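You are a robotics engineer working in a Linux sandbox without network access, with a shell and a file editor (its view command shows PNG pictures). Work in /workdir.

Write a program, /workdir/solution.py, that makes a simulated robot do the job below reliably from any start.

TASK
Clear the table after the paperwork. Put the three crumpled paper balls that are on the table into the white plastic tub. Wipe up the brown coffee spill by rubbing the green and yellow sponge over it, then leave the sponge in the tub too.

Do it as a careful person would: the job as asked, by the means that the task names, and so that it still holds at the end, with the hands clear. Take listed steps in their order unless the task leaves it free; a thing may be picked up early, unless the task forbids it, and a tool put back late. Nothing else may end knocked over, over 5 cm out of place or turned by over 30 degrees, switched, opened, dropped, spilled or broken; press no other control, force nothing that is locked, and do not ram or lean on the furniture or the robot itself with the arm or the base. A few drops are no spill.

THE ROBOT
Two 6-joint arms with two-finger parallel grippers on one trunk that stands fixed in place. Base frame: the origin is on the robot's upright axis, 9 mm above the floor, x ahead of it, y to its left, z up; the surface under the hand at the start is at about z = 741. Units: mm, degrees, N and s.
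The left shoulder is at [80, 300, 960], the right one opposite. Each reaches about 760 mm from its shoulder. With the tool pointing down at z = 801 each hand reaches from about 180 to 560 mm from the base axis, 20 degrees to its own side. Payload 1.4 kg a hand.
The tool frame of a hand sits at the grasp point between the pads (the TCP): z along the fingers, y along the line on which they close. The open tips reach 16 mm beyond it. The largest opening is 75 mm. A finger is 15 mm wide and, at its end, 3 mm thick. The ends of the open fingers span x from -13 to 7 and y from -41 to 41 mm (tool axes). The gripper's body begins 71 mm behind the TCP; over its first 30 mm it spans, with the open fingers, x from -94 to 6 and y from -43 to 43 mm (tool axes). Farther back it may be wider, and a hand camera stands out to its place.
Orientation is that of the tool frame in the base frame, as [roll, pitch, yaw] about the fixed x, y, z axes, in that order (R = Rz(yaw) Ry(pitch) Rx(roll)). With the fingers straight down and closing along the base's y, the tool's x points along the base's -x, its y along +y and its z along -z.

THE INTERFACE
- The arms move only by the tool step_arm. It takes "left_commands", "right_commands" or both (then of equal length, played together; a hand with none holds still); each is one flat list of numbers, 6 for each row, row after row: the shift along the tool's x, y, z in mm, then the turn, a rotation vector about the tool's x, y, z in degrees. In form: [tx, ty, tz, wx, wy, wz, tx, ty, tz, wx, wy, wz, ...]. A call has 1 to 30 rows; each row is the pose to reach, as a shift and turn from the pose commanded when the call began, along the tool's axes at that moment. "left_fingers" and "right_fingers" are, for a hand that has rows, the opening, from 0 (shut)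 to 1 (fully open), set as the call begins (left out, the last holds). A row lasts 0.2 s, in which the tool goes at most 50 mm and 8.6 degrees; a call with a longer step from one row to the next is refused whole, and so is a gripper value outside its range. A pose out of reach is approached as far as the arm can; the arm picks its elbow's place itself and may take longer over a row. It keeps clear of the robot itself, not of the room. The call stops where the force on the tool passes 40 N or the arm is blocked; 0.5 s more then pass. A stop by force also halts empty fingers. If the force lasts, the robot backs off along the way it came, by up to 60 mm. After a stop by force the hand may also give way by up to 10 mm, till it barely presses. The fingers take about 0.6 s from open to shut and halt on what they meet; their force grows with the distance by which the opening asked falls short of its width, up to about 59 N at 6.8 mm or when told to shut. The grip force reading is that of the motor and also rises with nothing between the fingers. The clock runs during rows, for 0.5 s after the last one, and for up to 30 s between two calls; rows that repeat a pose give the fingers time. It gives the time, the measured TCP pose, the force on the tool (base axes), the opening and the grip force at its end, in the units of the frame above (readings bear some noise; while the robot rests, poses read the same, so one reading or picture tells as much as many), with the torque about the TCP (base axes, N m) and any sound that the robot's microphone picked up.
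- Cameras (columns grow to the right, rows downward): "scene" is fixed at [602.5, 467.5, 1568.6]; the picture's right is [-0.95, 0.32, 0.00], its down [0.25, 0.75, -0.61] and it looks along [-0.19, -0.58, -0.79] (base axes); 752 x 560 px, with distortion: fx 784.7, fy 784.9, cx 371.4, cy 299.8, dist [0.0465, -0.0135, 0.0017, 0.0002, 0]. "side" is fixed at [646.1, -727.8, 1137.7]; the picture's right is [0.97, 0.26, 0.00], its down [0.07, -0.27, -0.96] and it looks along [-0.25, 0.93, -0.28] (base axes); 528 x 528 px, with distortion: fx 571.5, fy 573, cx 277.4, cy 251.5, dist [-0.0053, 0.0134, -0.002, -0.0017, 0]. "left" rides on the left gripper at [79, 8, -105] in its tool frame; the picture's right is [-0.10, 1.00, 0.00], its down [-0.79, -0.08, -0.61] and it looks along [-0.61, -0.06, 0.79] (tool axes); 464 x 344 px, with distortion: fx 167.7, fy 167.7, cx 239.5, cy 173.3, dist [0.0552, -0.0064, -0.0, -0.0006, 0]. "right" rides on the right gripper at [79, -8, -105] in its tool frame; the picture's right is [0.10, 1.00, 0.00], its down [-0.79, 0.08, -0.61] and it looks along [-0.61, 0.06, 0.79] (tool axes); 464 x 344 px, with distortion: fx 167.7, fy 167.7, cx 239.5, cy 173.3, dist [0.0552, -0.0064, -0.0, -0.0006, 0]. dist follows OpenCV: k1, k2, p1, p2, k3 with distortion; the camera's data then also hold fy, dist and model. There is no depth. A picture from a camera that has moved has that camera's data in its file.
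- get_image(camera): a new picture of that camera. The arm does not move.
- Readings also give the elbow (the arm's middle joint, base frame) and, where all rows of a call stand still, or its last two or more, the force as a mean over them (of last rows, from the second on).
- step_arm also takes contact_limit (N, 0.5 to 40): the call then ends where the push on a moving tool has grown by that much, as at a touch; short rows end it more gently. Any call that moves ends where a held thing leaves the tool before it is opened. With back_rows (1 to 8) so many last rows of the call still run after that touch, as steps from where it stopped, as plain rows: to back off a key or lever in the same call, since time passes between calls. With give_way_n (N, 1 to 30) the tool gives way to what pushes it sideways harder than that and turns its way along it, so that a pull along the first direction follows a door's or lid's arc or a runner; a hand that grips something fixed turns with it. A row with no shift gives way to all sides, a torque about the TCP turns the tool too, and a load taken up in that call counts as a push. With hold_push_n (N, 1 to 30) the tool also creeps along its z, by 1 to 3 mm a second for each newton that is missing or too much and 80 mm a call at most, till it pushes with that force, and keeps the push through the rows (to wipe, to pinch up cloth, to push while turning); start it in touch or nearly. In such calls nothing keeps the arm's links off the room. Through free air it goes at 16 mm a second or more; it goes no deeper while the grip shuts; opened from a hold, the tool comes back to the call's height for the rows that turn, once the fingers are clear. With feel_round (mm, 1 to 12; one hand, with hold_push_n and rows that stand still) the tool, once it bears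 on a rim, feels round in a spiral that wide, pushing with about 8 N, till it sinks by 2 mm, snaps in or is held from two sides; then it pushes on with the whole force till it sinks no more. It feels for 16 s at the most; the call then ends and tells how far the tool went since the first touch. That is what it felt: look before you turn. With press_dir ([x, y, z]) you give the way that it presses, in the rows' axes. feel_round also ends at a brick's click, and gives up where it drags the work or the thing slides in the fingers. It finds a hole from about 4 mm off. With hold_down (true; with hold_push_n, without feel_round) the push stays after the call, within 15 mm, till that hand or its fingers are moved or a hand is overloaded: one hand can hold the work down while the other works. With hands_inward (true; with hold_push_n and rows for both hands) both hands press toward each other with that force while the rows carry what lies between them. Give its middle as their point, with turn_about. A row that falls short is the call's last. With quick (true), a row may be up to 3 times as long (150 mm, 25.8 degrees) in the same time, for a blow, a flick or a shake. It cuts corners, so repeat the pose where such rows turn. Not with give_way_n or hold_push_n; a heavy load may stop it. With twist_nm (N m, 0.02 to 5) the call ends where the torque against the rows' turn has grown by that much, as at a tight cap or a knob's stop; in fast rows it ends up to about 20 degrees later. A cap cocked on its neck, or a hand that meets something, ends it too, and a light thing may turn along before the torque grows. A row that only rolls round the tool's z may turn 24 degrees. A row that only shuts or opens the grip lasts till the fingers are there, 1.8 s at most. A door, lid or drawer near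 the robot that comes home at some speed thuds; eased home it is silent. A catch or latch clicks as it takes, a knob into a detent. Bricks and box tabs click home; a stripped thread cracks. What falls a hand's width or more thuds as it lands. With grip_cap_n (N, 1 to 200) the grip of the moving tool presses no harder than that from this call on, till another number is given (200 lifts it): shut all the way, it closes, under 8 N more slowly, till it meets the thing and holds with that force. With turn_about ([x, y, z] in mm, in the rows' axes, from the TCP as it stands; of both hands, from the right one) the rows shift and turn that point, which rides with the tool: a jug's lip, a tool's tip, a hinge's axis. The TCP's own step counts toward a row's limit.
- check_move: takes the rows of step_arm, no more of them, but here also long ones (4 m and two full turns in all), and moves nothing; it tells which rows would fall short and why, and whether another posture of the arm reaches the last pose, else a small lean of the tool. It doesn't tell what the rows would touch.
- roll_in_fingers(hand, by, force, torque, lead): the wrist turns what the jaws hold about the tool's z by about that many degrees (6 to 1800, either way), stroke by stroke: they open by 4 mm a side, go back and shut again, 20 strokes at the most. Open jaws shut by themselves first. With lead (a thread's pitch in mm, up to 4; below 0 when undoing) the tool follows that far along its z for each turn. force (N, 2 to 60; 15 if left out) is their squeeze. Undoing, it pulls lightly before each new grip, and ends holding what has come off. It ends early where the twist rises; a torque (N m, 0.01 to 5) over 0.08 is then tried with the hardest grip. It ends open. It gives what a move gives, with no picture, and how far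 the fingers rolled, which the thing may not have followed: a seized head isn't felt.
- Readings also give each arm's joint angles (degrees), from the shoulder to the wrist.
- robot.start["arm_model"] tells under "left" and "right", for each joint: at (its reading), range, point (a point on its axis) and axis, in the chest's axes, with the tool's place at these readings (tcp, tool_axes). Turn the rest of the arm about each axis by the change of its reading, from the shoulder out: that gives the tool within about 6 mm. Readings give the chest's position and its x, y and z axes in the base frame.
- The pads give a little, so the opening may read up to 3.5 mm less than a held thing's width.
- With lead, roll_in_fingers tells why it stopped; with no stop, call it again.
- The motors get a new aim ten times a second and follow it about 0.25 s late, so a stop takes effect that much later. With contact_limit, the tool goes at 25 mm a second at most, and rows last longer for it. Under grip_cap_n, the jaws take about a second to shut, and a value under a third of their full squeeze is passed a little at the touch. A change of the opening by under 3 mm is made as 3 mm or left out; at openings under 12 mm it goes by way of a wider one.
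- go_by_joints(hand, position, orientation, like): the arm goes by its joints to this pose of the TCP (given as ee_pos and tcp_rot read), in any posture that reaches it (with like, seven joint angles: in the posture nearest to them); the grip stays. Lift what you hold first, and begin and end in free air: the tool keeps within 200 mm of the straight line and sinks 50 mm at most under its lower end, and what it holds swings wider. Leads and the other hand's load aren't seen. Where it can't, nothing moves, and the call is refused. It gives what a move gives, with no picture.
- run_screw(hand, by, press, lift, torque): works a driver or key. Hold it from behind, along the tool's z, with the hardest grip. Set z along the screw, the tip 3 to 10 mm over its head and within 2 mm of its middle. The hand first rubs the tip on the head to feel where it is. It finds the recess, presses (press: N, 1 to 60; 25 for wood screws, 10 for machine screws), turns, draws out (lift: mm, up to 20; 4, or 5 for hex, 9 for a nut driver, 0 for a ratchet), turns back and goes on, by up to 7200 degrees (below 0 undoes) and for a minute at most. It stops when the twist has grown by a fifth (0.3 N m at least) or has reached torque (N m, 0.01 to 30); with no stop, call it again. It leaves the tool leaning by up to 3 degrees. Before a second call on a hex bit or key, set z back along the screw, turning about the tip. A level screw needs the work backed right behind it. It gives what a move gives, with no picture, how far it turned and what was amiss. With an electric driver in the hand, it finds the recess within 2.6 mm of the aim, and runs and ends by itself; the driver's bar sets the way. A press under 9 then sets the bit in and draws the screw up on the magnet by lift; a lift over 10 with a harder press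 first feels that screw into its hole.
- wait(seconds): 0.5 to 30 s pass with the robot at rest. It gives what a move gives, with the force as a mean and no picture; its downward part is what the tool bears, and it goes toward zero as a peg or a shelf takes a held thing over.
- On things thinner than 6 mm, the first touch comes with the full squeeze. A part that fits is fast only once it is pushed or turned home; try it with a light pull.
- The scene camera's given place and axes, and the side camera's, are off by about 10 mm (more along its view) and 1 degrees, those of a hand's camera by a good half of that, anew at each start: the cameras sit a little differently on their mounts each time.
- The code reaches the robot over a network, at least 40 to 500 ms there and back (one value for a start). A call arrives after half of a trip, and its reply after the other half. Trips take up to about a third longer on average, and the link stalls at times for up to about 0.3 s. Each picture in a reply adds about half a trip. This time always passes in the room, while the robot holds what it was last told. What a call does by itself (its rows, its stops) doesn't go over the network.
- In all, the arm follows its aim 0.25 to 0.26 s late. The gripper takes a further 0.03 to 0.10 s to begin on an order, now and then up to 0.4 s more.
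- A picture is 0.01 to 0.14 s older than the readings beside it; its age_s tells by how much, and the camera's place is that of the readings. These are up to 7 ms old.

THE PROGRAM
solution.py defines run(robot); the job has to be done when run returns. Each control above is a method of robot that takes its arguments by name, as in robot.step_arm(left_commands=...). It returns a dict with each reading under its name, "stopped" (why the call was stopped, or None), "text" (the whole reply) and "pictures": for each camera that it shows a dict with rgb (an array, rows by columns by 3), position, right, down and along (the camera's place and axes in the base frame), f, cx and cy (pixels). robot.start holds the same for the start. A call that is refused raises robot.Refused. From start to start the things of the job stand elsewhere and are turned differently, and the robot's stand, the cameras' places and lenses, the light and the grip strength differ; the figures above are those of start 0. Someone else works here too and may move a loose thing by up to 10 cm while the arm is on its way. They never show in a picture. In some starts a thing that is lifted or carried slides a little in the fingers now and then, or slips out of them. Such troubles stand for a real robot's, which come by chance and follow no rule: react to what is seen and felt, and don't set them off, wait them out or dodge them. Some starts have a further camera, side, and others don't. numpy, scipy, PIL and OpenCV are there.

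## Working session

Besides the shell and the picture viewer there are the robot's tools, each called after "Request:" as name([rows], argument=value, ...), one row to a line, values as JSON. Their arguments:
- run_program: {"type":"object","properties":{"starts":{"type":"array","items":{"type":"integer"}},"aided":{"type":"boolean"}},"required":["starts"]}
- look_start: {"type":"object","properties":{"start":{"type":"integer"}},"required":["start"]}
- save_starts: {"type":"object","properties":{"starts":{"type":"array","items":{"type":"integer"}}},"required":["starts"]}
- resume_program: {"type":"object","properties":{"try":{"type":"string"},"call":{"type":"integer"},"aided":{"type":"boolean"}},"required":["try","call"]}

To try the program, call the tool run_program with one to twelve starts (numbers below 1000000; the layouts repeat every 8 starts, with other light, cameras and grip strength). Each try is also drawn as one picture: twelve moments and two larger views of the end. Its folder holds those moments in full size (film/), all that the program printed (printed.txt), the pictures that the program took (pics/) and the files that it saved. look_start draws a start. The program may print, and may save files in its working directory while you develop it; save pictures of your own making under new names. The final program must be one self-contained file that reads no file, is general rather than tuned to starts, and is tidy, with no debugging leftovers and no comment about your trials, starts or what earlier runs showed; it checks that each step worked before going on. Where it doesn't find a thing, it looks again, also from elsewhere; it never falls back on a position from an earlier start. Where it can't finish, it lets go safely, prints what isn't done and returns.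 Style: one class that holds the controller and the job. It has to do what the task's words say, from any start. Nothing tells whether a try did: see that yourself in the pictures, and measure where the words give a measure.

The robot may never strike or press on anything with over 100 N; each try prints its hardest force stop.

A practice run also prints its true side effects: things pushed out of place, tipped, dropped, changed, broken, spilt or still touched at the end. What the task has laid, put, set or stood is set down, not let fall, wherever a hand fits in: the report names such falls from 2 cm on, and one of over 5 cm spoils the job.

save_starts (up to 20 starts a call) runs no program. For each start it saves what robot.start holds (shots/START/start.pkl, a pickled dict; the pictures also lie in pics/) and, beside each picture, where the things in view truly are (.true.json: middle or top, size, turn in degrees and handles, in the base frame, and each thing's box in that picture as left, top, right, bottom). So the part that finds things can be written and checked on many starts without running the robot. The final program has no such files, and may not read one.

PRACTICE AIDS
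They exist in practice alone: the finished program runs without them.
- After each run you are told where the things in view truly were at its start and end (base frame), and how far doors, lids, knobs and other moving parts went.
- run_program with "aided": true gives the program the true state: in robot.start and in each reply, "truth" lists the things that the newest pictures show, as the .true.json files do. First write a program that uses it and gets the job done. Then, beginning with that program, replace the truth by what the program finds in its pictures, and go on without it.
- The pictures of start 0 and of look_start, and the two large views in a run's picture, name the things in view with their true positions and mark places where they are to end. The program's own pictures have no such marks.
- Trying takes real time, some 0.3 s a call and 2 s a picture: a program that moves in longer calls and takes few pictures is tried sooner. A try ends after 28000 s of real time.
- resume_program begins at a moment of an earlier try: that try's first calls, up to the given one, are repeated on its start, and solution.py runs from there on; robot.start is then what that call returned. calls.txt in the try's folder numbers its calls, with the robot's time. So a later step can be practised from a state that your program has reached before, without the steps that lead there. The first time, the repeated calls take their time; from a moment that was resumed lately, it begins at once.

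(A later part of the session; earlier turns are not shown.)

Request:
run_program(starts=[164200,275313,386426,497531,508644,619757,720862,831975,942085,153198,264203,375316])

```text
start 164200: the program ran to its end; ended at 468 s after 203 calls; force stops 0; side effects: none; picture: runs/023_start164200/film.png
truly, at the start (base frame, mm): paper ball middle [610.0, -200.0, 767.0], turned -171.0 degrees; white tub middle [460.0, 64.0, 796.0], turned -176.0 degrees; paper ball middle [565.0, -95.0, 767.0], turned -83.0 degrees; paper ball middle [715.0, 25.0, 766.0], turned -58.0 degrees; sponge middle [425.0, -96.0, 763.0]; loose job slip middle [552.0, 431.0, 747.0], its own corners [[514.0, 482.0, 747.0], [517.0, 377.0, 747.0], [591.0, 380.0, 747.0], [587.0, 485.0, 747.0]], 100% lying open; rubber stamp middle [528.0, 560.0, 785.0], turned -96.0 degrees; stapler arm middle [704.0, -343.0, 786.0], turned to -0.0 degrees (shut 0.0, open 5.0); staple magazine middle [703.0, -327.0, 770.0], slid to 0.0 (shut 0.0, open 60.0); staple carrier middle [704.0, -344.0, 774.0], turned to -0.0 degrees (shut 0.0, open 10.0); slip pad middle [655.0, 468.0, 750.0], turned -81.0 degrees; eraser middle [662.0, 143.0, 752.0], turned -156.0 degrees; stapler middle [704.0, -344.0, 754.0], turned -177.0 degrees; third printed page middle [414.0, -665.0, 747.0], its own corners [[511.0, -481.0, 747.0], [295.0, -494.0, 747.0], [317.0, -849.0, 750.0], [532.0, -836.0, 748.0]], 100% lying open; second printed page middle [416.0, -667.0, 747.0], its own corners [[515.0, -483.0, 747.0], [299.0, -494.0, 747.0], [317.0, -850.0, 750.0], [533.0, -839.0, 749.0]], 100% lying open; first printed page middle [415.0, -668.0, 747.0], its own corners [[513.0, -484.0, 747.0], [298.0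, -496.0, 747.0], [317.0, -851.0, 751.0], [533.0, -840.0, 749.0]], 100% lying open
truly, at the end (base frame, mm): paper ball middle [404.0, 23.0, 770.0], turned -70.0 degrees; white tub middle [447.0, 62.0, 797.0], turned -174.0 degrees; paper ball middle [360.0, 59.0, 770.0], turned -72.0 degrees; paper ball middle [447.0, 49.0, 770.0], turned -79.0 degrees; sponge middle [492.0, 65.0, 788.0]
truly, parts that move: stapler arm turns from 0 (shut) to 5 (open) degrees: -0 at the start, -0 to -0 on the way, -0 at the end; staple magazine slides from 0 (shut) to 60 (open) mm: 0 at the start, 0 to 0 on the way, 0 at the end; staple carrier turns from 0 (shut) to 10 (open) degrees: -0 at the start, -0 to -0 on the way, -0 at the end; punch lever turns from 0 (shut) to 17 (open) degrees: -0 at the start, -0 to -0 on the way, -0 at the end; punch pins slides from 0 (shut) to 9 (open) mm: -0 at the start, -0 to -0 on the way, -0 at the end
The desk is cleared.

start 275313: the program ran to its end; ended at 443 s after 182 calls; force stops 0; side effects: none; picture: runs/023_start275313/film.png
truly, at the start (base frame, mm): paper ball middle [654.0, -5.0, 767.0], turned -13.0 degrees; white tub middle [402.0, 252.0, 797.0], turned -173.0 degrees; paper ball middle [578.0, 18.0, 768.0], turned -176.0 degrees; paper ball middle [743.0, 232.0, 767.0], turned 147.0 degrees; sponge middle [458.0, 92.0, 763.0]; third printed page middle [391.0, -479.0, 747.0], its own corners [[479.0, -290.0, 747.0], [264.0, -313.0, 747.0], [302.0, -667.0, 750.0], [517.0, -644.0, 749.0]], 100% lying open; second printed page middle [393.0, -480.0, 747.0], its own corners [[483.0, -292.0, 747.0], [268.0, -313.0, 747.0], [303.0, -667.0, 751.0], [518.0, -647.0, 749.0]], 100% lying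 open; first printed page middle [392.0, -481.0, 748.0], its own corners [[482.0, -293.0, 748.0], [267.0, -315.0, 748.0], [303.0, -669.0, 751.0], [518.0, -647.0, 749.0]], 100% lying open; eraser middle [601.0, 340.0, 753.0], turned -153.0 degrees; cardboard tray middle [671.0, -420.0, 772.0], turned -173.0 degrees; stapler arm middle [665.0, -143.0, 787.0], turned to -0.0 degrees (shut 0.0, open 5.0); staple carrier middle [665.0, -144.0, 775.0], turned to -0.0 degrees (shut 0.0, open 10.0); stapler middle [665.0, -144.0, 755.0], turned -174.0 degrees; staple magazine middle [664.0, -127.0, 771.0], slid to 0.0 (shut 0.0, open 60.0); loose job slip middle [477.0, 623.0, 747.0], its own corners [[436.0, 672.0, 747.0], [445.0, 568.0, 747.0], [518.0, 574.0, 747.0], [510.0, 678.0, 747.0]], 100% lying open; marker pen middle [757.0, 384.0, 756.0], turned -158.0 degrees
truly, at the end (base frame, mm): paper ball middle [373.0, 288.0, 770.0], turned -40.0 degrees; white tub middle [402.0, 252.0, 797.0], turned -173.0 degrees; paper ball middle [317.0, 249.0, 770.0], turned -140.0 degrees; paper ball middle [380.0, 214.0, 770.0], turned -124.0 degrees; sponge middle [453.0, 258.0, 766.0]
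truly, parts that move: stapler arm turns from 0 (shut) to 5 (open) degrees: -0 at the start, -0 to -0 on the way, -0 at the end; staple carrier turns from 0 (shut) to 10 (open) degrees: -0 at the start, -0 to -0 on the way, -0 at the end; staple magazine slides from 0 (shut) to 60 (open) mm: 0 at the start, 0 to 0 on the way, 0 at the end; punch lever turns from 0 (shut) to 17 (open) degrees: -0 at the start, -0 to -0 on the way, -0 at the end; punch pins slides from 0 (shut) to 9 (open) mm: -0 at the start, -0 to -0 on the way, -0 at the end
The desk is cleared.

start 386426: the program ran to its end; ended at 787 s after 321 calls; force stops 0; side effects: none; picture: runs/023_start386426/film.png
truly, at the start (base frame, mm): paper ball middle [689.0, -131.0, 778.0], turned 120.0 degrees; white tub middle [513.0, 129.0, 808.0], turned -174.0 degrees; paper ball middle [728.0, 94.0, 779.0], turned -92.0 degrees; paper ball middle [734.0, 16.0, 778.0], turned -98.0 degrees; sponge middle [448.0, -162.0, 774.0]; loose job slip middle [594.0, 499.0, 758.0], its own corners [[554.0, 549.0, 758.0], [560.0, 444.0, 758.0], [634.0, 449.0, 758.0], [627.0, 554.0, 758.0]], 100% lying open; third printed page middle [490.0, -601.0, 758.0], its own corners [[581.0, -414.0, 758.0], [366.0, -434.0, 758.0], [399.0, -788.0, 761.0], [614.0, -768.0, 760.0]], 100% lying open; second printed page middle [493.0, -602.0, 758.0], its own corners [[586.0, -416.0, 758.0], [370.0, -434.0, 758.0], [400.0, -788.0, 762.0], [615.0, -771.0, 760.0]], 100% lying open; first printed page middle [492.0, -604.0, 759.0], its own corners [[584.0, -417.0, 759.0], [369.0, -436.0, 759.0], [400.0, -790.0, 762.0], [615.0, -772.0, 760.0]], 100% lying open; eraser middle [713.0, 215.0, 764.0], turned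 -154.0 degrees; stapler arm middle [770.0, -270.0, 798.0], turned to -0.0 degrees (shut 0.0, open 5.0); rubber stamp middle [566.0, 627.0, 797.0], turned -94.0 degrees; staple carrier middle [770.0, -271.0, 786.0], turned to -0.0 degrees (shut 0.0, open 10.0); staple magazine middle [769.0, -254.0, 782.0], slid to 0.0 (shut 0.0, open 60.0); stapler middle [770.0, -271.0, 766.0], turned -175.0 degrees; slip pad middle [696.0, 540.0, 762.0], turned -79.0 degrees
truly, at the end (base frame, mm): paper ball middle [412.0, 143.0, 781.0], turned 101.0 degrees; white tub middle [500.0, 126.0, 808.0], turned -178.0 degrees; paper ball middle [476.0, 143.0, 786.0], turned 43.0 degrees; paper ball middle [439.0, 88.0, 781.0], turned -58.0 degrees; sponge middle [524.0, 129.0, 793.0]
truly, parts that move: stapler arm turns from 0 (shut) to 5 (open) degrees: -0 at the start, -0 to -0 on the way, -0 at the end; staple carrier turns from 0 (shut) to 10 (open) degrees: -0 at the start, -0 to -0 on the way, -0 at the end; staple magazine slides from 0 (shut) to 60 (open) mm: 0 at the start, 0 to 0 on the way, 0 at the end; punch lever turns from 0 (shut) to 17 (open) degrees: -0 at the start, -0 to -0 on the way, -0 at the end; punch pins slides from 0 (shut) to 9 (open) mm: -0 at the start, -0 to -0 on the way, -0 at the end
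The desk is cleared.

start 497531: the program ran to its end; ended at 418 s after 192 calls; force stops 0; side effects: none; picture: runs/023_start497531/film.png
truly, at the start (base frame, mm): paper ball middle [674.0, -147.0, 767.0], turned -117.0 degrees; white tub middle [347.0, 87.0, 796.0], turned -178.0 degrees; paper ball middle [455.0, -85.0, 767.0], turned -16.0 degrees; paper ball middle [690.0, -24.0, 766.0], turned 67.0 degrees; sponge middle [264.0, -83.0, 763.0]; stapler arm middle [578.0, -328.0, 786.0], turned to -0.0 degrees (shut 0.0, open 5.0); loose job slip middle [452.0, 451.0, 747.0], its own corners [[415.0, 504.0, 747.0], [415.0, 399.0, 747.0], [489.0, 399.0, 747.0], [489.0, 504.0, 747.0]], 100% lying open; staple carrier middle [578.0, -328.0, 774.0], turned to -0.0 degrees (shut 0.0, open 10.0); staple magazine middle [578.0, -312.0, 770.0], slid to 0.0 (shut 0.0, open 60.0); stapler middle [578.0, -329.0, 754.0], turned -178.0 degrees; eraser middle [552.0, 160.0, 752.0], turned -158.0 degrees; slip pad middle [556.0, 485.0, 750.0], turned -83.0 degrees; rubber stamp middle [432.0, 581.0, 785.0], turned -98.0 degrees; marker pen middle [711.0, 190.0, 755.0], turned -163.0 degrees; cardboard tray middle [562.0, -604.0, 771.0], turned -178.0 degrees; punch lever middle [756.0, 351.0, 802.0], turned to -0.0 degrees (shut 0.0, open 17.0)
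truly, at the end (base frame, mm): paper ball middle [327.0, 51.0, 770.0], turned -35.0 degrees; white tub middle [350.0, 91.0, 796.0], turned -179.0 degrees; paper ball middle [264.0, 89.0, 769.0], turned -35.0 degrees; paper ball middle [325.0, 127.0, 769.0], turned 29.0 degrees; sponge middle [404.0, 112.0, 766.0]; third printed page middle [278.0, -640.0, 747.0], its own corners [[381.0, -459.0, 747.0], [165.0, -465.0, 747.0], [175.0, -821.0, 750.0], [390.0, -815.0, 748.0]], 100% lying open; first printed page middle [279.0, -643.0, 747.0], its own corners [[383.0, -463.0, 747.0], [167.0, -467.0, 747.0], [175.0, -823.0, 751.0], [391.0, -818.0, 749.0]], 100% lying open; second printed page middle [280.0, -642.0, 747.0], its own corners [[385.0, -462.0, 747.0], [169.0, -466.0, 747.0], [175.0, -821.0, 750.0], [391.0, -818.0, 749.0]], 100% lying open
truly, parts that move: stapler arm turns from 0 (shut) to 5 (open) degrees: -0 at the start, -0 to -0 on the way, -0 at the end; staple carrier turns from 0 (shut) to 10 (open) degrees: -0 at the start, -0 to -0 on the way, -0 at the end; staple magazine slides from 0 (shut) to 60 (open) mm: 0 at the start, 0 to 0 on the way, 0 at the end; punch lever turns from 0 (shut) to 17 (open) degrees: -0 at the start, -0 to -0 on the way, -0 at the end; punch pins slides from 0 (shut) to 9 (open) mm: -0 at the start, -0 to -0 on the way, -0 at the end
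The desk is cleared.

start 508644: the program ran to its end; ended at 466 s after 187 calls; force stops 0; side effects: none; picture: runs/023_start508644/film.png
truly, at the start (base frame, mm): paper ball middle [549.0, -213.0, 775.0], turned 111.0 degrees; white tub middle [354.0, 159.0, 804.0], turned -174.0 degrees; paper ball middle [481.0, -42.0, 775.0], turned 43.0 degrees; paper ball middle [705.0, 148.0, 774.0], turned 166.0 degrees; sponge middle [270.0, -57.0, 771.0]; eraser middle [553.0, 245.0, 760.0], turned -154.0 degrees; stapler arm middle [612.0, -240.0, 794.0], turned to -0.0 degrees (shut 0.0, open 5.0); staple carrier middle [612.0, -240.0, 782.0], turned to -0.0 degrees (shut 0.0, open 10.0); staple magazine middle [610.0, -224.0, 778.0], slid to 0.0 (shut 0.0, open 60.0); stapler middle [612.0, -241.0, 762.0], turned -175.0 degrees; loose job slip middle [434.0, 529.0, 755.0], its own corners [[393.0, 579.0, 754.0], [400.0, 474.0, 754.0], [474.0, 479.0, 754.0], [467.0, 584.0, 755.0]], 100% lying open; third printed page middle [333.0, -572.0, 754.0], its own corners [[423.0, -384.0, 754.0], [208.0, -404.0, 754.0], [242.0, -759.0, 758.0], [457.0, -739.0, 756.0]], 100% lying open; second printed page middle [335.0, -573.0, 755.0], its own corners [[428.0, -386.0, 755.0], [213.0, -404.0, 755.0], [243.0, -759.0, 758.0], [458.0, -741.0, 756.0]], 100% lying open; first printed page middle [334.0, -574.0, 755.0], its own corners [[426.0, -387.0, 755.0], [211.0, -406.0, 755.0], [243.0, -761.0, 759.0], [458.0, -742.0, 757.0]], 100% lying open; slip pad middle [535.0, 570.0, 758.0], turned -79.0 degrees; cardboard tray middle [614.0, -517.0, 779.0], turned -174.0 degrees
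truly, at the end (base frame, mm): paper ball middle [347.0, 121.0, 778.0], turned -134.0 degrees; white tub middle [362.0, 158.0, 804.0], turned -173.0 degrees; paper ball middle [277.0, 138.0, 777.0], turned 79.0 degrees; paper ball middle [354.0, 183.0, 781.0], turned 73.0 degrees; sponge middle [427.0, 175.0, 774.0]; third printed page middle [333.0, -572.0, 754.0], its own corners [[423.0, -384.0, 754.0], [208.0, -404.0, 754.0], [242.0, -759.0, 758.0], [457.0, -739.0, 756.0]], 100% lying open; first printed page middle [334.0, -574.0, 755.0], its own corners [[426.0, -387.0, 755.0], [211.0, -406.0, 755.0], [243.0, -761.0, 759.0], [458.0, -742.0, 757.0]], 100% lying open; second printed page middle [335.0, -573.0, 755.0], its own corners [[428.0, -386.0, 755.0], [213.0, -404.0, 755.0], [243.0, -759.0, 758.0], [458.0, -741.0, 756.0]], 100% lying open
truly, parts that move: stapler arm turns from 0 (shut) to 5 (open) degrees: -0 at the start, -0 to -0 on the way, -0 at the end; staple carrier turns from 0 (shut) to 10 (open) degrees: -0 at the start, -0 to -0 on the way, -0 at the end; staple magazine slides from 0 (shut) to 60 (open) mm: 0 at the start, 0 to 0 on the way, 0 at the end; punch lever turns from 0 (shut) to 17 (open) degrees: -0 at the start, -0 to -0 on the way, -0 at the end; punch pins slides from 0 (shut) to 9 (open) mm: -0 at the start, -0 to -0 on the way, -0 at the end
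The desk is cleared.

start 619757: the program ran to its end; ended at 373 s after 173 calls; force stops 0; side effects: none; picture: runs/023_start619757/film.png
truly, at the start (base frame, mm): paper ball middle [488.0, -185.0, 761.0], turned -138.0 degrees; white tub middle [333.0, 55.0, 790.0], turned -177.0 degrees; paper ball middle [440.0, -76.0, 761.0], turned -110.0 degrees; paper ball middle [575.0, 65.0, 760.0], turned -175.0 degrees; sponge middle [244.0, -144.0, 757.0]; loose job slip middle [432.0, 421.0, 741.0], its own corners [[394.0, 473.0, 741.0], [396.0, 368.0, 741.0], [470.0, 370.0, 741.0], [468.0, 475.0, 741.0]], 100% lying open; stapler arm middle [571.0, -355.0, 780.0], turned to -0.0 degrees (shut 0.0, open 5.0); staple magazine middle [571.0, -339.0, 764.0], slid to 0.0 (shut 0.0, open 60.0); staple carrier middle [571.0, -356.0, 768.0], turned to -0.0 degrees (shut 0.0, open 10.0); stapler middle [572.0, -356.0, 748.0], turned -177.0 degrees; slip pad middle [535.0, 457.0, 744.0], turned -82.0 degrees; eraser middle [537.0, 132.0, 746.0], turned -157.0 degrees; rubber stamp middle [410.0, 550.0, 779.0], turned -97.0 degrees; marker pen middle [696.0, 165.0, 749.0], turned -162.0 degrees; punch lever middle [738.0, 327.0, 796.0], turned to -0.0 degrees (shut 0.0, open 17.0); punch pins middle [748.0, 328.0, 774.0], slid to -0.0 (shut 0.0, open 9.0)
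truly, at the end (base frame, mm): paper ball middle [245.0, 53.0, 764.0], turned -145.0 degrees; white tub middle [333.0, 55.0, 790.0], turned -177.0 degrees; paper ball middle [308.0, 32.0, 763.0], turned 14.0 degrees; paper ball middle [312.0, 90.0, 763.0], turned 158.0 degrees; sponge middle [390.0, 45.0, 760.0]; third printed page middle [276.0, -673.0, 741.0], its own corners [[376.0, -490.0, 741.0], [160.0, -500.0, 741.0], [176.0, -855.0, 744.0], [392.0, -846.0, 742.0]], 100% lying open; second printed page middle [279.0, -674.0, 741.0], its own corners [[380.0, -493.0, 741.0], [165.0, -500.0, 741.0], [177.0, -856.0, 744.0], [393.0, -848.0, 743.0]], 100% lying open; first printed page middle [278.0, -675.0, 741.0], its own corners [[379.0, -493.0, 741.0], [163.0, -502.0, 741.0], [177.0, -857.0, 745.0], [393.0, -849.0, 743.0]], 100% lying open
truly, parts that move: stapler arm turns from 0 (shut) to 5 (open) degrees: -0 at the start, -0 to -0 on the way, -0 at the end; staple magazine slides from 0 (shut) to 60 (open) mm: 0 at the start, 0 to 0 on the way, 0 at the end; staple carrier turns from 0 (shut) to 10 (open) degrees: -0 at the start, -0 to -0 on the way, -0 at the end; punch lever turns from 0 (shut) to 17 (open) degrees: -0 at the start, -0 to -0 on the way, -0 at the end; punch pins slides from 0 (shut) to 9 (open) mm: -0 at the start, -0 to -0 on the way, -0 at the end; ink pad lid turns from 0 (shut) to 178 (open) degrees: 178 at the start, 178 to 178 on the way, 178 at the end
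The desk is cleared.

start 720862: the program ran to its end; ended at 447 s after 180 calls; force stops 0; side effects: none; picture: runs/023_start720862/film.png
truly, at the start (base frame, mm): paper ball middle [662.0, -24.0, 778.0], turned 160.0 degrees; white tub middle [433.0, 224.0, 807.0], turned -177.0 degrees; paper ball middle [713.0, 71.0, 778.0], turned -124.0 degrees; paper ball middle [538.0, 78.0, 777.0], turned 145.0 degrees; sponge middle [403.0, 40.0, 774.0]; third printed page middle [379.0, -505.0, 758.0], its own corners [[478.0, -322.0, 758.0], [262.0, -332.0, 758.0], [280.0, -688.0, 761.0], [495.0, -677.0, 759.0]], 100% lying open; second printed page middle [381.0, -506.0, 758.0], its own corners [[482.0, -324.0, 758.0], [267.0, -332.0, 758.0], [280.0, -688.0, 761.0], [496.0, -680.0, 760.0]], 100% lying open; first printed page middle [380.0, -507.0, 758.0], its own corners [[481.0, -325.0, 758.0], [265.0, -334.0, 758.0], [280.0, -690.0, 762.0], [496.0, -680.0, 760.0]], 100% lying open; eraser middle [637.0, 301.0, 763.0], turned -157.0 degrees; stapler arm middle [673.0, -186.0, 797.0], turned to -0.0 degrees (shut 0.0, open 5.0); staple carrier middle [673.0, -187.0, 785.0], turned to -0.0 degrees (shut 0.0, open 10.0); stapler middle [673.0, -187.0, 765.0], turned -177.0 degrees; staple magazine middle [672.0, -170.0, 781.0], slid to 0.0 (shut 0.0, open 60.0); cardboard tray middle [662.0, -463.0, 782.0], turned -177.0 degrees; loose job slip middle [530.0, 590.0, 758.0], its own corners [[492.0, 642.0, 758.0], [494.0, 537.0, 758.0], [568.0, 538.0, 758.0], [566.0, 643.0, 758.0]], 100% lying open; marker pen middle [795.0, 335.0, 767.0], turned -162.0 degrees
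truly, at the end (base frame, mm): paper ball middle [402.0, 263.0, 782.0], turned 147.0 degrees; white tub middle [433.0, 224.0, 808.0], turned -177.0 degrees; paper ball middle [416.0, 184.0, 781.0], turned -3.0 degrees; paper ball middle [352.0, 219.0, 780.0], turned -74.0 degrees; sponge middle [486.0, 238.0, 777.0]; third printed page middle [379.0, -505.0, 758.0], its own corners [[478.0, -322.0, 758.0], [262.0, -332.0, 758.0], [280.0, -688.0, 761.0], [495.0, -677.0, 759.0]], 100% lying open; first printed page middle [380.0, -507.0, 758.0], its own corners [[481.0, -325.0, 758.0], [265.0, -334.0, 758.0], [280.0, -690.0, 762.0], [496.0, -680.0, 760.0]], 100% lying open; second printed page middle [381.0, -506.0, 758.0], its own corners [[482.0, -324.0, 758.0], [267.0, -332.0, 758.0], [280.0, -688.0, 761.0], [496.0, -680.0, 760.0]], 100% lying open
truly, parts that move: stapler arm turns from 0 (shut) to 5 (open) degrees: -0 at the start, -0 to -0 on the way, -0 at the end; staple carrier turns from 0 (shut) to 10 (open) degrees: -0 at the start, -0 to -0 on the way, -0 at the end; staple magazine slides from 0 (shut) to 60 (open) mm: 0 at the start, 0 to 0 on the way, 0 at the end
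The desk is cleared.

start 831975: the program ran to its end; ended at 416 s after 166 calls; force stops 0; side effects: none; picture: runs/023_start831975/film.png
truly, at the start (base frame, mm): paper ball middle [671.0, -72.0, 768.0], turned 173.0 degrees; white tub middle [393.0, 151.0, 797.0], turned -174.0 degrees; paper ball middle [668.0, 15.0, 768.0], turned -98.0 degrees; paper ball middle [736.0, 98.0, 767.0], turned -162.0 degrees; sponge middle [486.0, -20.0, 764.0]; eraser middle [592.0, 239.0, 753.0], turned -154.0 degrees; loose job slip middle [471.0, 522.0, 748.0], its own corners [[430.0, 572.0, 747.0], [438.0, 467.0, 747.0], [512.0, 473.0, 747.0], [504.0, 577.0, 748.0]], 100% lying open; stapler arm middle [654.0, -245.0, 787.0], turned to -0.0 degrees (shut 0.0, open 5.0); staple carrier middle [654.0, -246.0, 775.0], turned to -0.0 degrees (shut 0.0, open 10.0); staple magazine middle [652.0, -230.0, 771.0], slid to 0.0 (shut 0.0, open 60.0); stapler middle [654.0, -247.0, 755.0], turned -174.0 degrees; third printed page middle [376.0, -579.0, 747.0], its own corners [[466.0, -391.0, 747.0], [251.0, -413.0, 747.0], [287.0, -767.0, 751.0], [502.0, -745.0, 749.0]], 100% lying open; second printed page middle [379.0, -580.0, 748.0], its own corners [[471.0, -393.0, 748.0], [255.0, -413.0, 748.0], [287.0, -767.0, 751.0], [502.0, -748.0, 749.0]], 100% lying open; first printed page middle [378.0, -581.0, 748.0], its own corners [[469.0, -394.0, 748.0], [254.0, -414.0, 748.0], [288.0, -769.0, 752.0], [503.0, -748.0, 750.0]], 100% lying open; slip pad middle [573.0, 563.0, 751.0], turned -79.0 degrees; cardboard tray middle [657.0, -522.0, 772.0], turned -174.0 degrees
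truly, at the end (base frame, mm): paper ball middle [315.0, 133.0, 771.0], turned 160.0 degrees; white tub middle [398.0, 142.0, 797.0], turned -174.0 degrees; paper ball middle [366.0, 100.0, 770.0], turned -49.0 degrees; paper ball middle [372.0, 175.0, 770.0], turned 128.0 degrees; sponge middle [442.0, 147.0, 781.0]
truly, parts that move: stapler arm turns from 0 (shut) to 5 (open) degrees: -0 at the start, -0 to -0 on the way, -0 at the end; staple carrier turns from 0 (shut) to 10 (open) degrees: -0 at the start, -0 to -0 on the way, -0 at the end; staple magazine slides from 0 (shut) to 60 (open) mm: 0 at the start, 0 to 0 on the way, 0 at the end; punch lever turns from 0 (shut) to 17 (open) degrees: -0 at the start, -0 to -0 on the way, -0 at the end; punch pins slides from 0 (shut) to 9 (open) mm: -0 at the start, -0 to -0 on the way, -0 at the end
The desk is cleared.

start 942085: the program ran to its end; ended at 475 s after 207 calls; force stops 0; side effects: none; picture: runs/023_start942085/film.png
truly, at the start (base frame, mm): paper ball middle [488.0, -185.0, 761.0], turned -138.0 degrees; white tub middle [333.0, 55.0, 790.0], turned -177.0 degrees; paper ball middle [440.0, -76.0, 761.0], turned -110.0 degrees; paper ball middle [575.0, 65.0, 760.0], turned -175.0 degrees; sponge middle [244.0, -144.0, 757.0]; loose job slip middle [432.0, 421.0, 741.0], its own corners [[394.0, 473.0, 741.0], [396.0, 368.0, 741.0], [470.0, 370.0, 741.0], [468.0, 475.0, 741.0]], 100% lying open; stapler arm middle [571.0, -355.0, 780.0], turned to -0.0 degrees (shut 0.0, open 5.0); staple magazine middle [571.0, -339.0, 764.0], slid to 0.0 (shut 0.0, open 60.0); staple carrier middle [571.0, -356.0, 768.0], turned to -0.0 degrees (shut 0.0, open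 10.0); stapler middle [572.0, -356.0, 748.0], turned -177.0 degrees; slip pad middle [535.0, 457.0, 744.0], turned -82.0 degrees; eraser middle [537.0, 132.0, 746.0], turned -157.0 degrees; rubber stamp middle [410.0, 550.0, 779.0], turned -97.0 degrees; punch lever middle [738.0, 327.0, 796.0], turned to -0.0 degrees (shut 0.0, open 17.0); marker pen middle [696.0, 165.0, 749.0], turned -162.0 degrees; punch pins middle [748.0, 328.0, 774.0], slid to -0.0 (shut 0.0, open 9.0)
truly, at the end (base frame, mm): paper ball middle [249.0, 49.0, 764.0], turned -165.0 degrees; white tub middle [332.0, 51.0, 790.0], turned -177.0 degrees; paper ball middle [303.0, 21.0, 763.0], turned 27.0 degrees; paper ball middle [306.0, 81.0, 763.0], turned 163.0 degrees; sponge middle [400.0, 52.0, 760.0]; third printed page middle [276.0, -673.0, 741.0], its own corners [[376.0, -490.0, 741.0], [160.0, -500.0, 741.0], [176.0, -855.0, 744.0], [392.0, -846.0, 742.0]], 100% lying open; second printed page middle [279.0, -674.0, 741.0], its own corners [[380.0, -493.0, 741.0], [165.0, -500.0, 741.0], [177.0, -856.0, 744.0], [393.0, -848.0, 743.0]], 100% lying open; first printed page middle [278.0, -675.0, 741.0], its own corners [[379.0, -493.0, 741.0], [163.0, -502.0, 741.0], [177.0, -857.0, 745.0], [393.0, -849.0, 743.0]], 100% lying open
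truly, parts that move: stapler arm turns from 0 (shut) to 5 (open) degrees: -0 at the start, -0 to -0 on the way, -0 at the end; staple magazine slides from 0 (shut) to 60 (open) mm: 0 at the start, 0 to 0 on the way, 0 at the end; staple carrier turns from 0 (shut) to 10 (open) degrees: -0 at the start, -0 to -0 on the way, -0 at the end; punch lever turns from 0 (shut) to 17 (open) degrees: -0 at the start, -0 to -0 on the way, -0 at the end; punch pins slides from 0 (shut) to 9 (open) mm: -0 at the start, -0 to -0 on the way, -0 at the end; ink pad lid turns from 0 (shut) to 178 (open) degrees: 178 at the start, 178 to 178 on the way, 178 at the end
The desk is cleared.

start 153198: the program ran to its end; ended at 482 s after 202 calls; force stops 0; side effects: none; picture: runs/023_start153198/film.png
truly, at the start (base frame, mm): paper ball middle [662.0, -24.0, 763.0], turned 160.0 degrees; white tub middle [433.0, 224.0, 792.0], turned -177.0 degrees; paper ball middle [713.0, 71.0, 763.0], turned -124.0 degrees; paper ball middle [538.0, 78.0, 762.0], turned 145.0 degrees; sponge middle [403.0, 40.0, 759.0]; third printed page middle [379.0, -505.0, 743.0], its own corners [[478.0, -322.0, 743.0], [262.0, -332.0, 743.0], [280.0, -688.0, 746.0], [495.0, -677.0, 744.0]], 100% lying open; second printed page middle [381.0, -506.0, 743.0], its own corners [[482.0, -324.0, 743.0], [267.0, -332.0, 743.0], [280.0, -688.0, 746.0], [496.0, -680.0, 745.0]], 100% lying open; first printed page middle [380.0, -507.0, 743.0], its own corners [[481.0, -325.0, 743.0], [265.0, -334.0, 743.0], [280.0, -690.0, 747.0], [496.0, -680.0, 745.0]], 100% lying open; eraser middle [637.0, 301.0, 748.0], turned -157.0 degrees; stapler arm middle [673.0, -186.0, 782.0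], turned to -0.0 degrees (shut 0.0, open 5.0); staple carrier middle [673.0, -187.0, 770.0], turned to -0.0 degrees (shut 0.0, open 10.0); stapler middle [673.0, -187.0, 750.0], turned -177.0 degrees; staple magazine middle [672.0, -170.0, 766.0], slid to 0.0 (shut 0.0, open 60.0); cardboard tray middle [662.0, -463.0, 767.0], turned -177.0 degrees; loose job slip middle [530.0, 590.0, 743.0], its own corners [[492.0, 642.0, 743.0], [494.0, 537.0, 743.0], [568.0, 538.0, 743.0], [566.0, 643.0, 743.0]], 100% lying open; marker pen middle [795.0, 335.0, 752.0], turned -162.0 degrees
truly, at the end (base frame, mm): paper ball middle [407.0, 261.0, 767.0], turned 127.0 degrees; white tub middle [433.0, 224.0, 793.0], turned -177.0 degrees; paper ball middle [400.0, 186.0, 765.0], turned -24.0 degrees; paper ball middle [348.0, 220.0, 765.0], turned -76.0 degrees; sponge middle [495.0, 227.0, 762.0]
truly, parts that move: stapler arm turns from 0 (shut) to 5 (open) degrees: -0 at the start, -0 to -0 on the way, -0 at the end; staple carrier turns from 0 (shut) to 10 (open) degrees: -0 at the start, -0 to -0 on the way, -0 at the end; staple magazine slides from 0 (shut) to 60 (open) mm: 0 at the start, 0 to 0 on the way, 0 at the end; punch lever turns from 0 (shut) to 17 (open) degrees: -0 at the start, -0 to -0 on the way, -0 at the end
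The desk is cleared.

start 264203: the program ran to its end; ended at 512 s after 214 calls; force stops 0; side effects: tub was pushed out of place; tub is still touched; sponge is still touched; picture: runs/023_start264203/film.png
truly, at the start (base frame, mm): paper ball middle [674.0, -147.0, 765.0], turned -117.0 degrees; white tub middle [347.0, 87.0, 794.0], turned -178.0 degrees; paper ball middle [455.0, -85.0, 765.0], turned -16.0 degrees; paper ball middle [690.0, -24.0, 764.0], turned 67.0 degrees; sponge middle [264.0, -83.0, 761.0]; stapler arm middle [578.0, -328.0, 784.0], turned to -0.0 degrees (shut 0.0, open 5.0); loose job slip middle [452.0, 451.0, 745.0], its own corners [[415.0, 504.0, 745.0], [415.0, 399.0, 745.0], [489.0, 399.0, 745.0], [489.0, 504.0, 745.0]], 100% lying open; staple carrier middle [578.0, -328.0, 772.0], turned to -0.0 degrees (shut 0.0, open 10.0); staple magazine middle [578.0, -312.0, 768.0], slid to 0.0 (shut 0.0, open 60.0); stapler middle [578.0, -329.0, 752.0], turned -178.0 degrees; eraser middle [552.0, 160.0, 750.0], turned -158.0 degrees; slip pad middle [556.0, 485.0, 748.0], turned -83.0 degrees; rubber stamp middle [432.0, 581.0, 783.0], turned -98.0 degrees; marker pen middle [711.0, 190.0, 754.0], turned -163.0 degrees; cardboard tray middle [562.0, -604.0, 769.0], turned -178.0 degrees; punch lever middle [756.0, 351.0, 800.0], turned to -0.0 degrees (shut 0.0, open 17.0)
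truly, at the end (base frame, mm): paper ball middle [78.0, -484.0, 1005.0], turned 52.0 degrees; white tub middle [35.0, -474.0, 1025.0], turned -85.0 degrees; paper ball middle [42.0, -521.0, 1005.0], turned 91.0 degrees; paper ball middle [4.0, -491.0, 995.0], turned 125.0 degrees; sponge middle [37.0, -419.0, 986.0]; third printed page middle [278.0, -640.0, 745.0], its own corners [[381.0, -459.0, 745.0], [165.0, -465.0, 745.0], [175.0, -821.0, 748.0], [390.0, -815.0, 746.0]], 100% lying open; first printed page middle [279.0, -643.0, 745.0], its own corners [[383.0, -463.0, 745.0], [167.0, -467.0, 745.0], [175.0, -823.0, 749.0], [391.0, -818.0, 747.0]], 100% lying open; second printed page middle [280.0, -642.0, 745.0], its own corners [[385.0, -462.0, 745.0], [169.0, -466.0, 745.0], [175.0, -821.0, 748.0], [391.0, -818.0, 747.0]], 100% lying open
truly, parts that move: stapler arm turns from 0 (shut) to 5 (open) degrees: -0 at the start, -0 to -0 on the way, -0 at the end; staple carrier turns from 0 (shut) to 10 (open) degrees: -0 at the start, -0 to -0 on the way, -0 at the end; staple magazine slides from 0 (shut) to 60 (open) mm: 0 at the start, 0 to 0 on the way, 0 at the end; punch lever turns from 0 (shut) to 17 (open) degrees: -0 at the start, -0 to -0 on the way, -0 at the end; punch pins slides from 0 (shut) to 9 (open) mm: -0 at the start, -0 to -0 on the way, -0 at the end
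The desk is cleared.

start 375316: the program ran to its end; ended at 433 s after 177 calls; force stops 0; side effects: none; picture: runs/023_start375316/film.png
truly, at the start (base frame, mm): paper ball middle [316.0, -602.0, 769.0], turned 66.0 degrees; white tub middle [440.0, -201.0, 798.0], turned 141.0 degrees; paper ball middle [388.0, -433.0, 769.0], turned -2.0 degrees; paper ball middle [680.0, -457.0, 768.0], turned 121.0 degrees; sponge middle [228.0, -294.0, 765.0]; stapler arm middle [341.0, -665.0, 788.0], turned to -0.0 degrees (shut 0.0, open 5.0); staple carrier middle [340.0, -666.0, 776.0], turned to -0.0 degrees (shut 0.0, open 10.0); staple magazine middle [351.0, -653.0, 772.0], slid to 0.0 (shut 0.0, open 60.0); stapler middle [340.0, -666.0, 756.0], turned 140.0 degrees; cardboard tray middle [146.0, -863.0, 773.0], turned 141.0 degrees; second printed page middle [-90.0, -705.0, 749.0], its own corners [[107.0, -639.0, 749.0], [-58.0, -499.0, 749.0], [-288.0, -771.0, 752.0], [-123.0, -911.0, 750.0]], 100% lying open; third printed page middle [-91.0, -702.0, 748.0], its own corners [[105.0, -634.0, 748.0], [-61.0, -496.0, 748.0], [-288.0, -771.0, 752.0], [-122.0, -908.0, 750.0]], 100% lying open; first printed page middle [-92.0, -705.0, 749.0], its own corners [[105.0, -638.0, 749.0], [-61.0, -500.0, 749.0], [-289.0, -773.0, 753.0], [-123.0, -911.0, 751.0]], 100% lying open
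truly, at the end (base frame, mm): paper ball middle [395.0, -207.0, 772.0], turned 161.0 degrees; white tub middle [441.0, -200.0, 798.0], turned 141.0 degrees; paper ball middle [369.0, -152.0, 771.0], turned -10.0 degrees; paper ball middle [445.0, -202.0, 771.0], turned 83.0 degrees; sponge middle [482.0, -209.0, 789.0]; third printed page middle [-91.0, -702.0, 748.0], its own corners [[105.0, -634.0, 748.0], [-61.0, -496.0, 748.0], [-288.0, -771.0, 752.0], [-122.0, -908.0, 750.0]], 100% lying open; second printed page middle [-90.0, -705.0, 749.0], its own corners [[107.0, -639.0, 749.0], [-58.0, -499.0, 749.0], [-288.0, -771.0, 752.0], [-123.0, -911.0, 750.0]], 100% lying open; first printed page middle [-92.0, -705.0, 749.0], its own corners [[105.0, -638.0, 749.0], [-61.0, -500.0, 749.0], [-289.0, -773.0, 753.0], [-123.0, -911.0, 751.0]], 100% lying open
truly, parts that move: stapler arm turns from 0 (shut) to 5 (open) degrees: -0 at the start, -0 to -0 on the way, -0 at the end; staple carrier turns from 0 (shut) to 10 (open) degrees: -0 at the start, -0 to -0 on the way, -0 at the end; staple magazine slides from 0 (shut) to 60 (open) mm: 0 at the start, 0 to 0 on the way, -0 at the end; punch lever turns from 0 (shut) to 17 (open) degrees: -0 at the start, -0 to -0 on the way, -0 at the end; punch pins slides from 0 (shut) to 9 (open) mm: -0 at the start, -0 to -0 on the way, -0 at the end
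The desk is cleared.
```

View /workdir/runs/023_start264203/film.png

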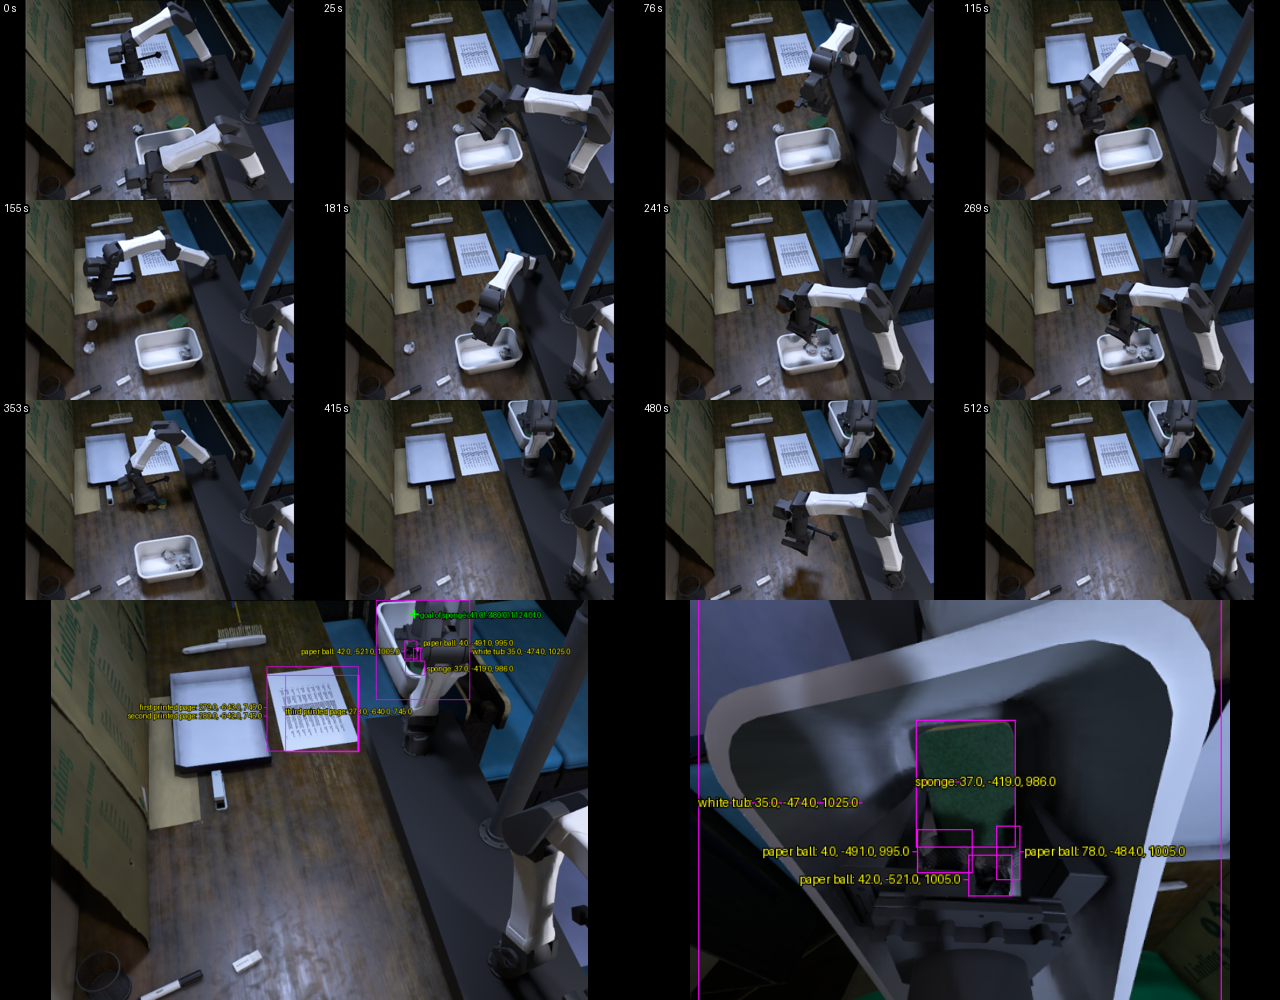

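```bash
cd /workdir && ls runs/023_start264203 runs/023_start264203/pics | grep -v json | tr '\n' ' '; echo; tail -45 runs/023_start264203/calls.txt | cut -c1-220; ./seq 023
```

```text
runs/023_start264203: calls.txt film film.png pics printed.txt solution.py  runs/023_start264203/pics: 000_left.png 000_right.png 000_scene.png 000_side.png 007_scene.png 008_side.png 011_left.png 013_left.png 016_left.png 018_left.png 021_left.png 023_left.png 030_right.png 032_right.png 035_right.png 037_right.png 040_right.png 042_right.png 048_right.png 049_scene.png 052_right.png 064_right.png 065_scene.png 067_right.png 068_scene.png 078_right.png 079_scene.png 082_right.png 093_right.png 094_scene.png 096_right.png 097_scene.png 110_left.png 111_scene.png 114_left.png 124_left.png 125_scene.png 127_left.png 128_scene.png 137_left.png 138_scene.png 140_left.png 141_scene.png 151_left.png 152_scene.png 158_right.png 159_scene.png 162_right.png 184_right.png 186_right.png 188_right.png 189_scene.png 191_right.png 192_scene.png 203_left.png 204_scene.png 207_scene.png 208_side.png 210_left.png 212_left.png 214_left.png 218_right.png 221_right.png 223_right.png 227_left.png 228_scene.png 230_left.png 231_scene.png 240_left.png 241_scene.png 
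170 401.0 s step_arm
171 402.6 s step_arm
172 409.3 s step_arm
173 414.9 s step_arm
174 421.2 s step_arm
175 421.5 s get_image
176 421.8 s get_image
177 428.8 s step_arm
178 430.2 s step_arm
179 430.4 s get_image
180 430.8 s get_image
181 434.9 s step_arm
182 435.1 s get_image
183 437.6 s step_arm
184 437.8 s get_image
185 440.5 s step_arm
186 440.7 s get_image
187 447.6 s step_arm
188 449.1 s step_arm
189 453.1 s step_arm
190 453.3 s get_image
191 455.9 s step_arm
192 456.1 s get_image
193 458.8 s step_arm
194 459.0 s get_image
195 465.9 s step_arm
196 467.5 s step_arm
197 476.9 s step_arm
198 477.1 s get_image
199 477.5 s get_image
200 478.9 s step_arm
201 479.2 s get_image
202 479.5 s get_image
203 482.1 s step_arm
204 484.5 s step_arm
205 486.7 s step_arm
206 493.4 s step_arm
207 495.8 s step_arm
208 497.9 s step_arm
209 499.7 s step_arm
210 502.3 s step_arm
211 502.6 s get_image
212 502.9 s get_image
213 509.9 s step_arm
214 511.5 s step_arm
153198 042R 048Ls 053L 065Ls 068Ls 079Ls 083L 094Ls 097Ls 107Ls 111L 121Ls 124Ls 134Lss d 140L 142L 144L 149R 151R 153R 158Ls 164Rs 168R 189R 191R 204Ls 208L 218Ls 221Ls 230Ls 
164200 042R 048Rs 052R 064Rs 067Rs 078Rs 082R 093Rs 096Rs 107Rs 111Rs d 133L 135L 137L 142R 144R 146R 153Rs 157R 167Rs 170Rs 182Ls 188Rs 192R 213R 215R 218Rs 221Rs 233Ls 
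264203 042R 048Rs 052R 064Rs 067Rs 078Rs 082R 093Rs 096Rs 110Ls 114L 124Ls 127Ls 137Ls 140Ls 151Ls 158Rs 162R 184R 186R 188Rs 191Rs 203Lss d 210L 212L 214L 218R 221R 223R 227Ls 230Ls 240Ls 
275313 042R 049Ls 053L 065Ls 068Ls 079Ls 083L 094Ls 097Ls 107Ls 111L 122Ls 125Ls 135Ls 141Rs 145R 167R 169R 183Ls 187L 197Ls 200Ls 209Ls 
375316 043R 050Rs 054R 066Rs 069Rs 080Rs 084R 095Rs 098Rs 108Rs 112R 123Rs 126Rs 136Rs 139Rs 143R 166R 168R 178Rs 182R 192Rs 195Rs 204Rs 
386426 042R 049Rs 054R 065Rs 068Rs 082Ls 093Ls 100Rs 104R 114Rs 117Rs 130Ls 134L 146Ls 150Ls d 165L 167L 169L 174R 176R 178R 184Ls 188L 199Ls 203L 214Ls 218Ls d 233L 235L 237L 241R 243R 245R 250Ls 254L 265Ls 269L 278Ls 281Ls 290Ls 295Rs 299R 319R 321R 323Rs 326Rs 337Ls 340Ls 350Ls 
497531 043R 049Rs 053R 065Rs 068Rs 079Rs 083R 094Rs 097Rs 112Ls 116L 126Ls 129Ls 139Ls 142Ls 153Ls 160Rs 164R 186R 188R 190Rs 193Rs 205Ls 208Ls 219Ls 
508644 041R 048Ls 052L 064Ls 067Ls 080Rs 084R 095Rs 098Rs 112Ls 116L 126Ls 129Ls 139Ls 146Rs 150R 171R 173R 187Ls 191L 201Ls 204Ls 213Ls 
619757 043R 049Rs 053R 065Rs 068Rs 079Rs 083R 087Rs 091R 102Rs 105Rs 119Ls 123L 133Ls 136Ls 146Ls 152Rs 156R 178R 180R 182Rs 185Rs 198Ls 
720862 042R 048Ls 053L 065Ls 068Ls 079Ls 083L 094Ls 097Ls 107Ls 111L 122Ls 125Ls 135Ls 141Rs 145R 166R 168R 182Ls 186L 196Ls 199Ls 208Ls 
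831975 043R 050Rs 054R 066Rs 069Rs 080Rs 084R 095Rs 098Rs 112Ls 116L 127Ls 130Ls 140Ls 147Rs 151R 173R 175R 177Rs 180Rs 192Ls 
942085 043R 049Rs 053R 065Rs 068Rs 079Rs 083R 087Rs 091R 102Rs 105Rs 119Ls 123L 133Ls 136Ls 146Ls 152Rs 156R 179R 181Rs d 187L 189L 191L 196R 198R 200R 205Rs 209R 219Rs 222Rs 235Ls 
```

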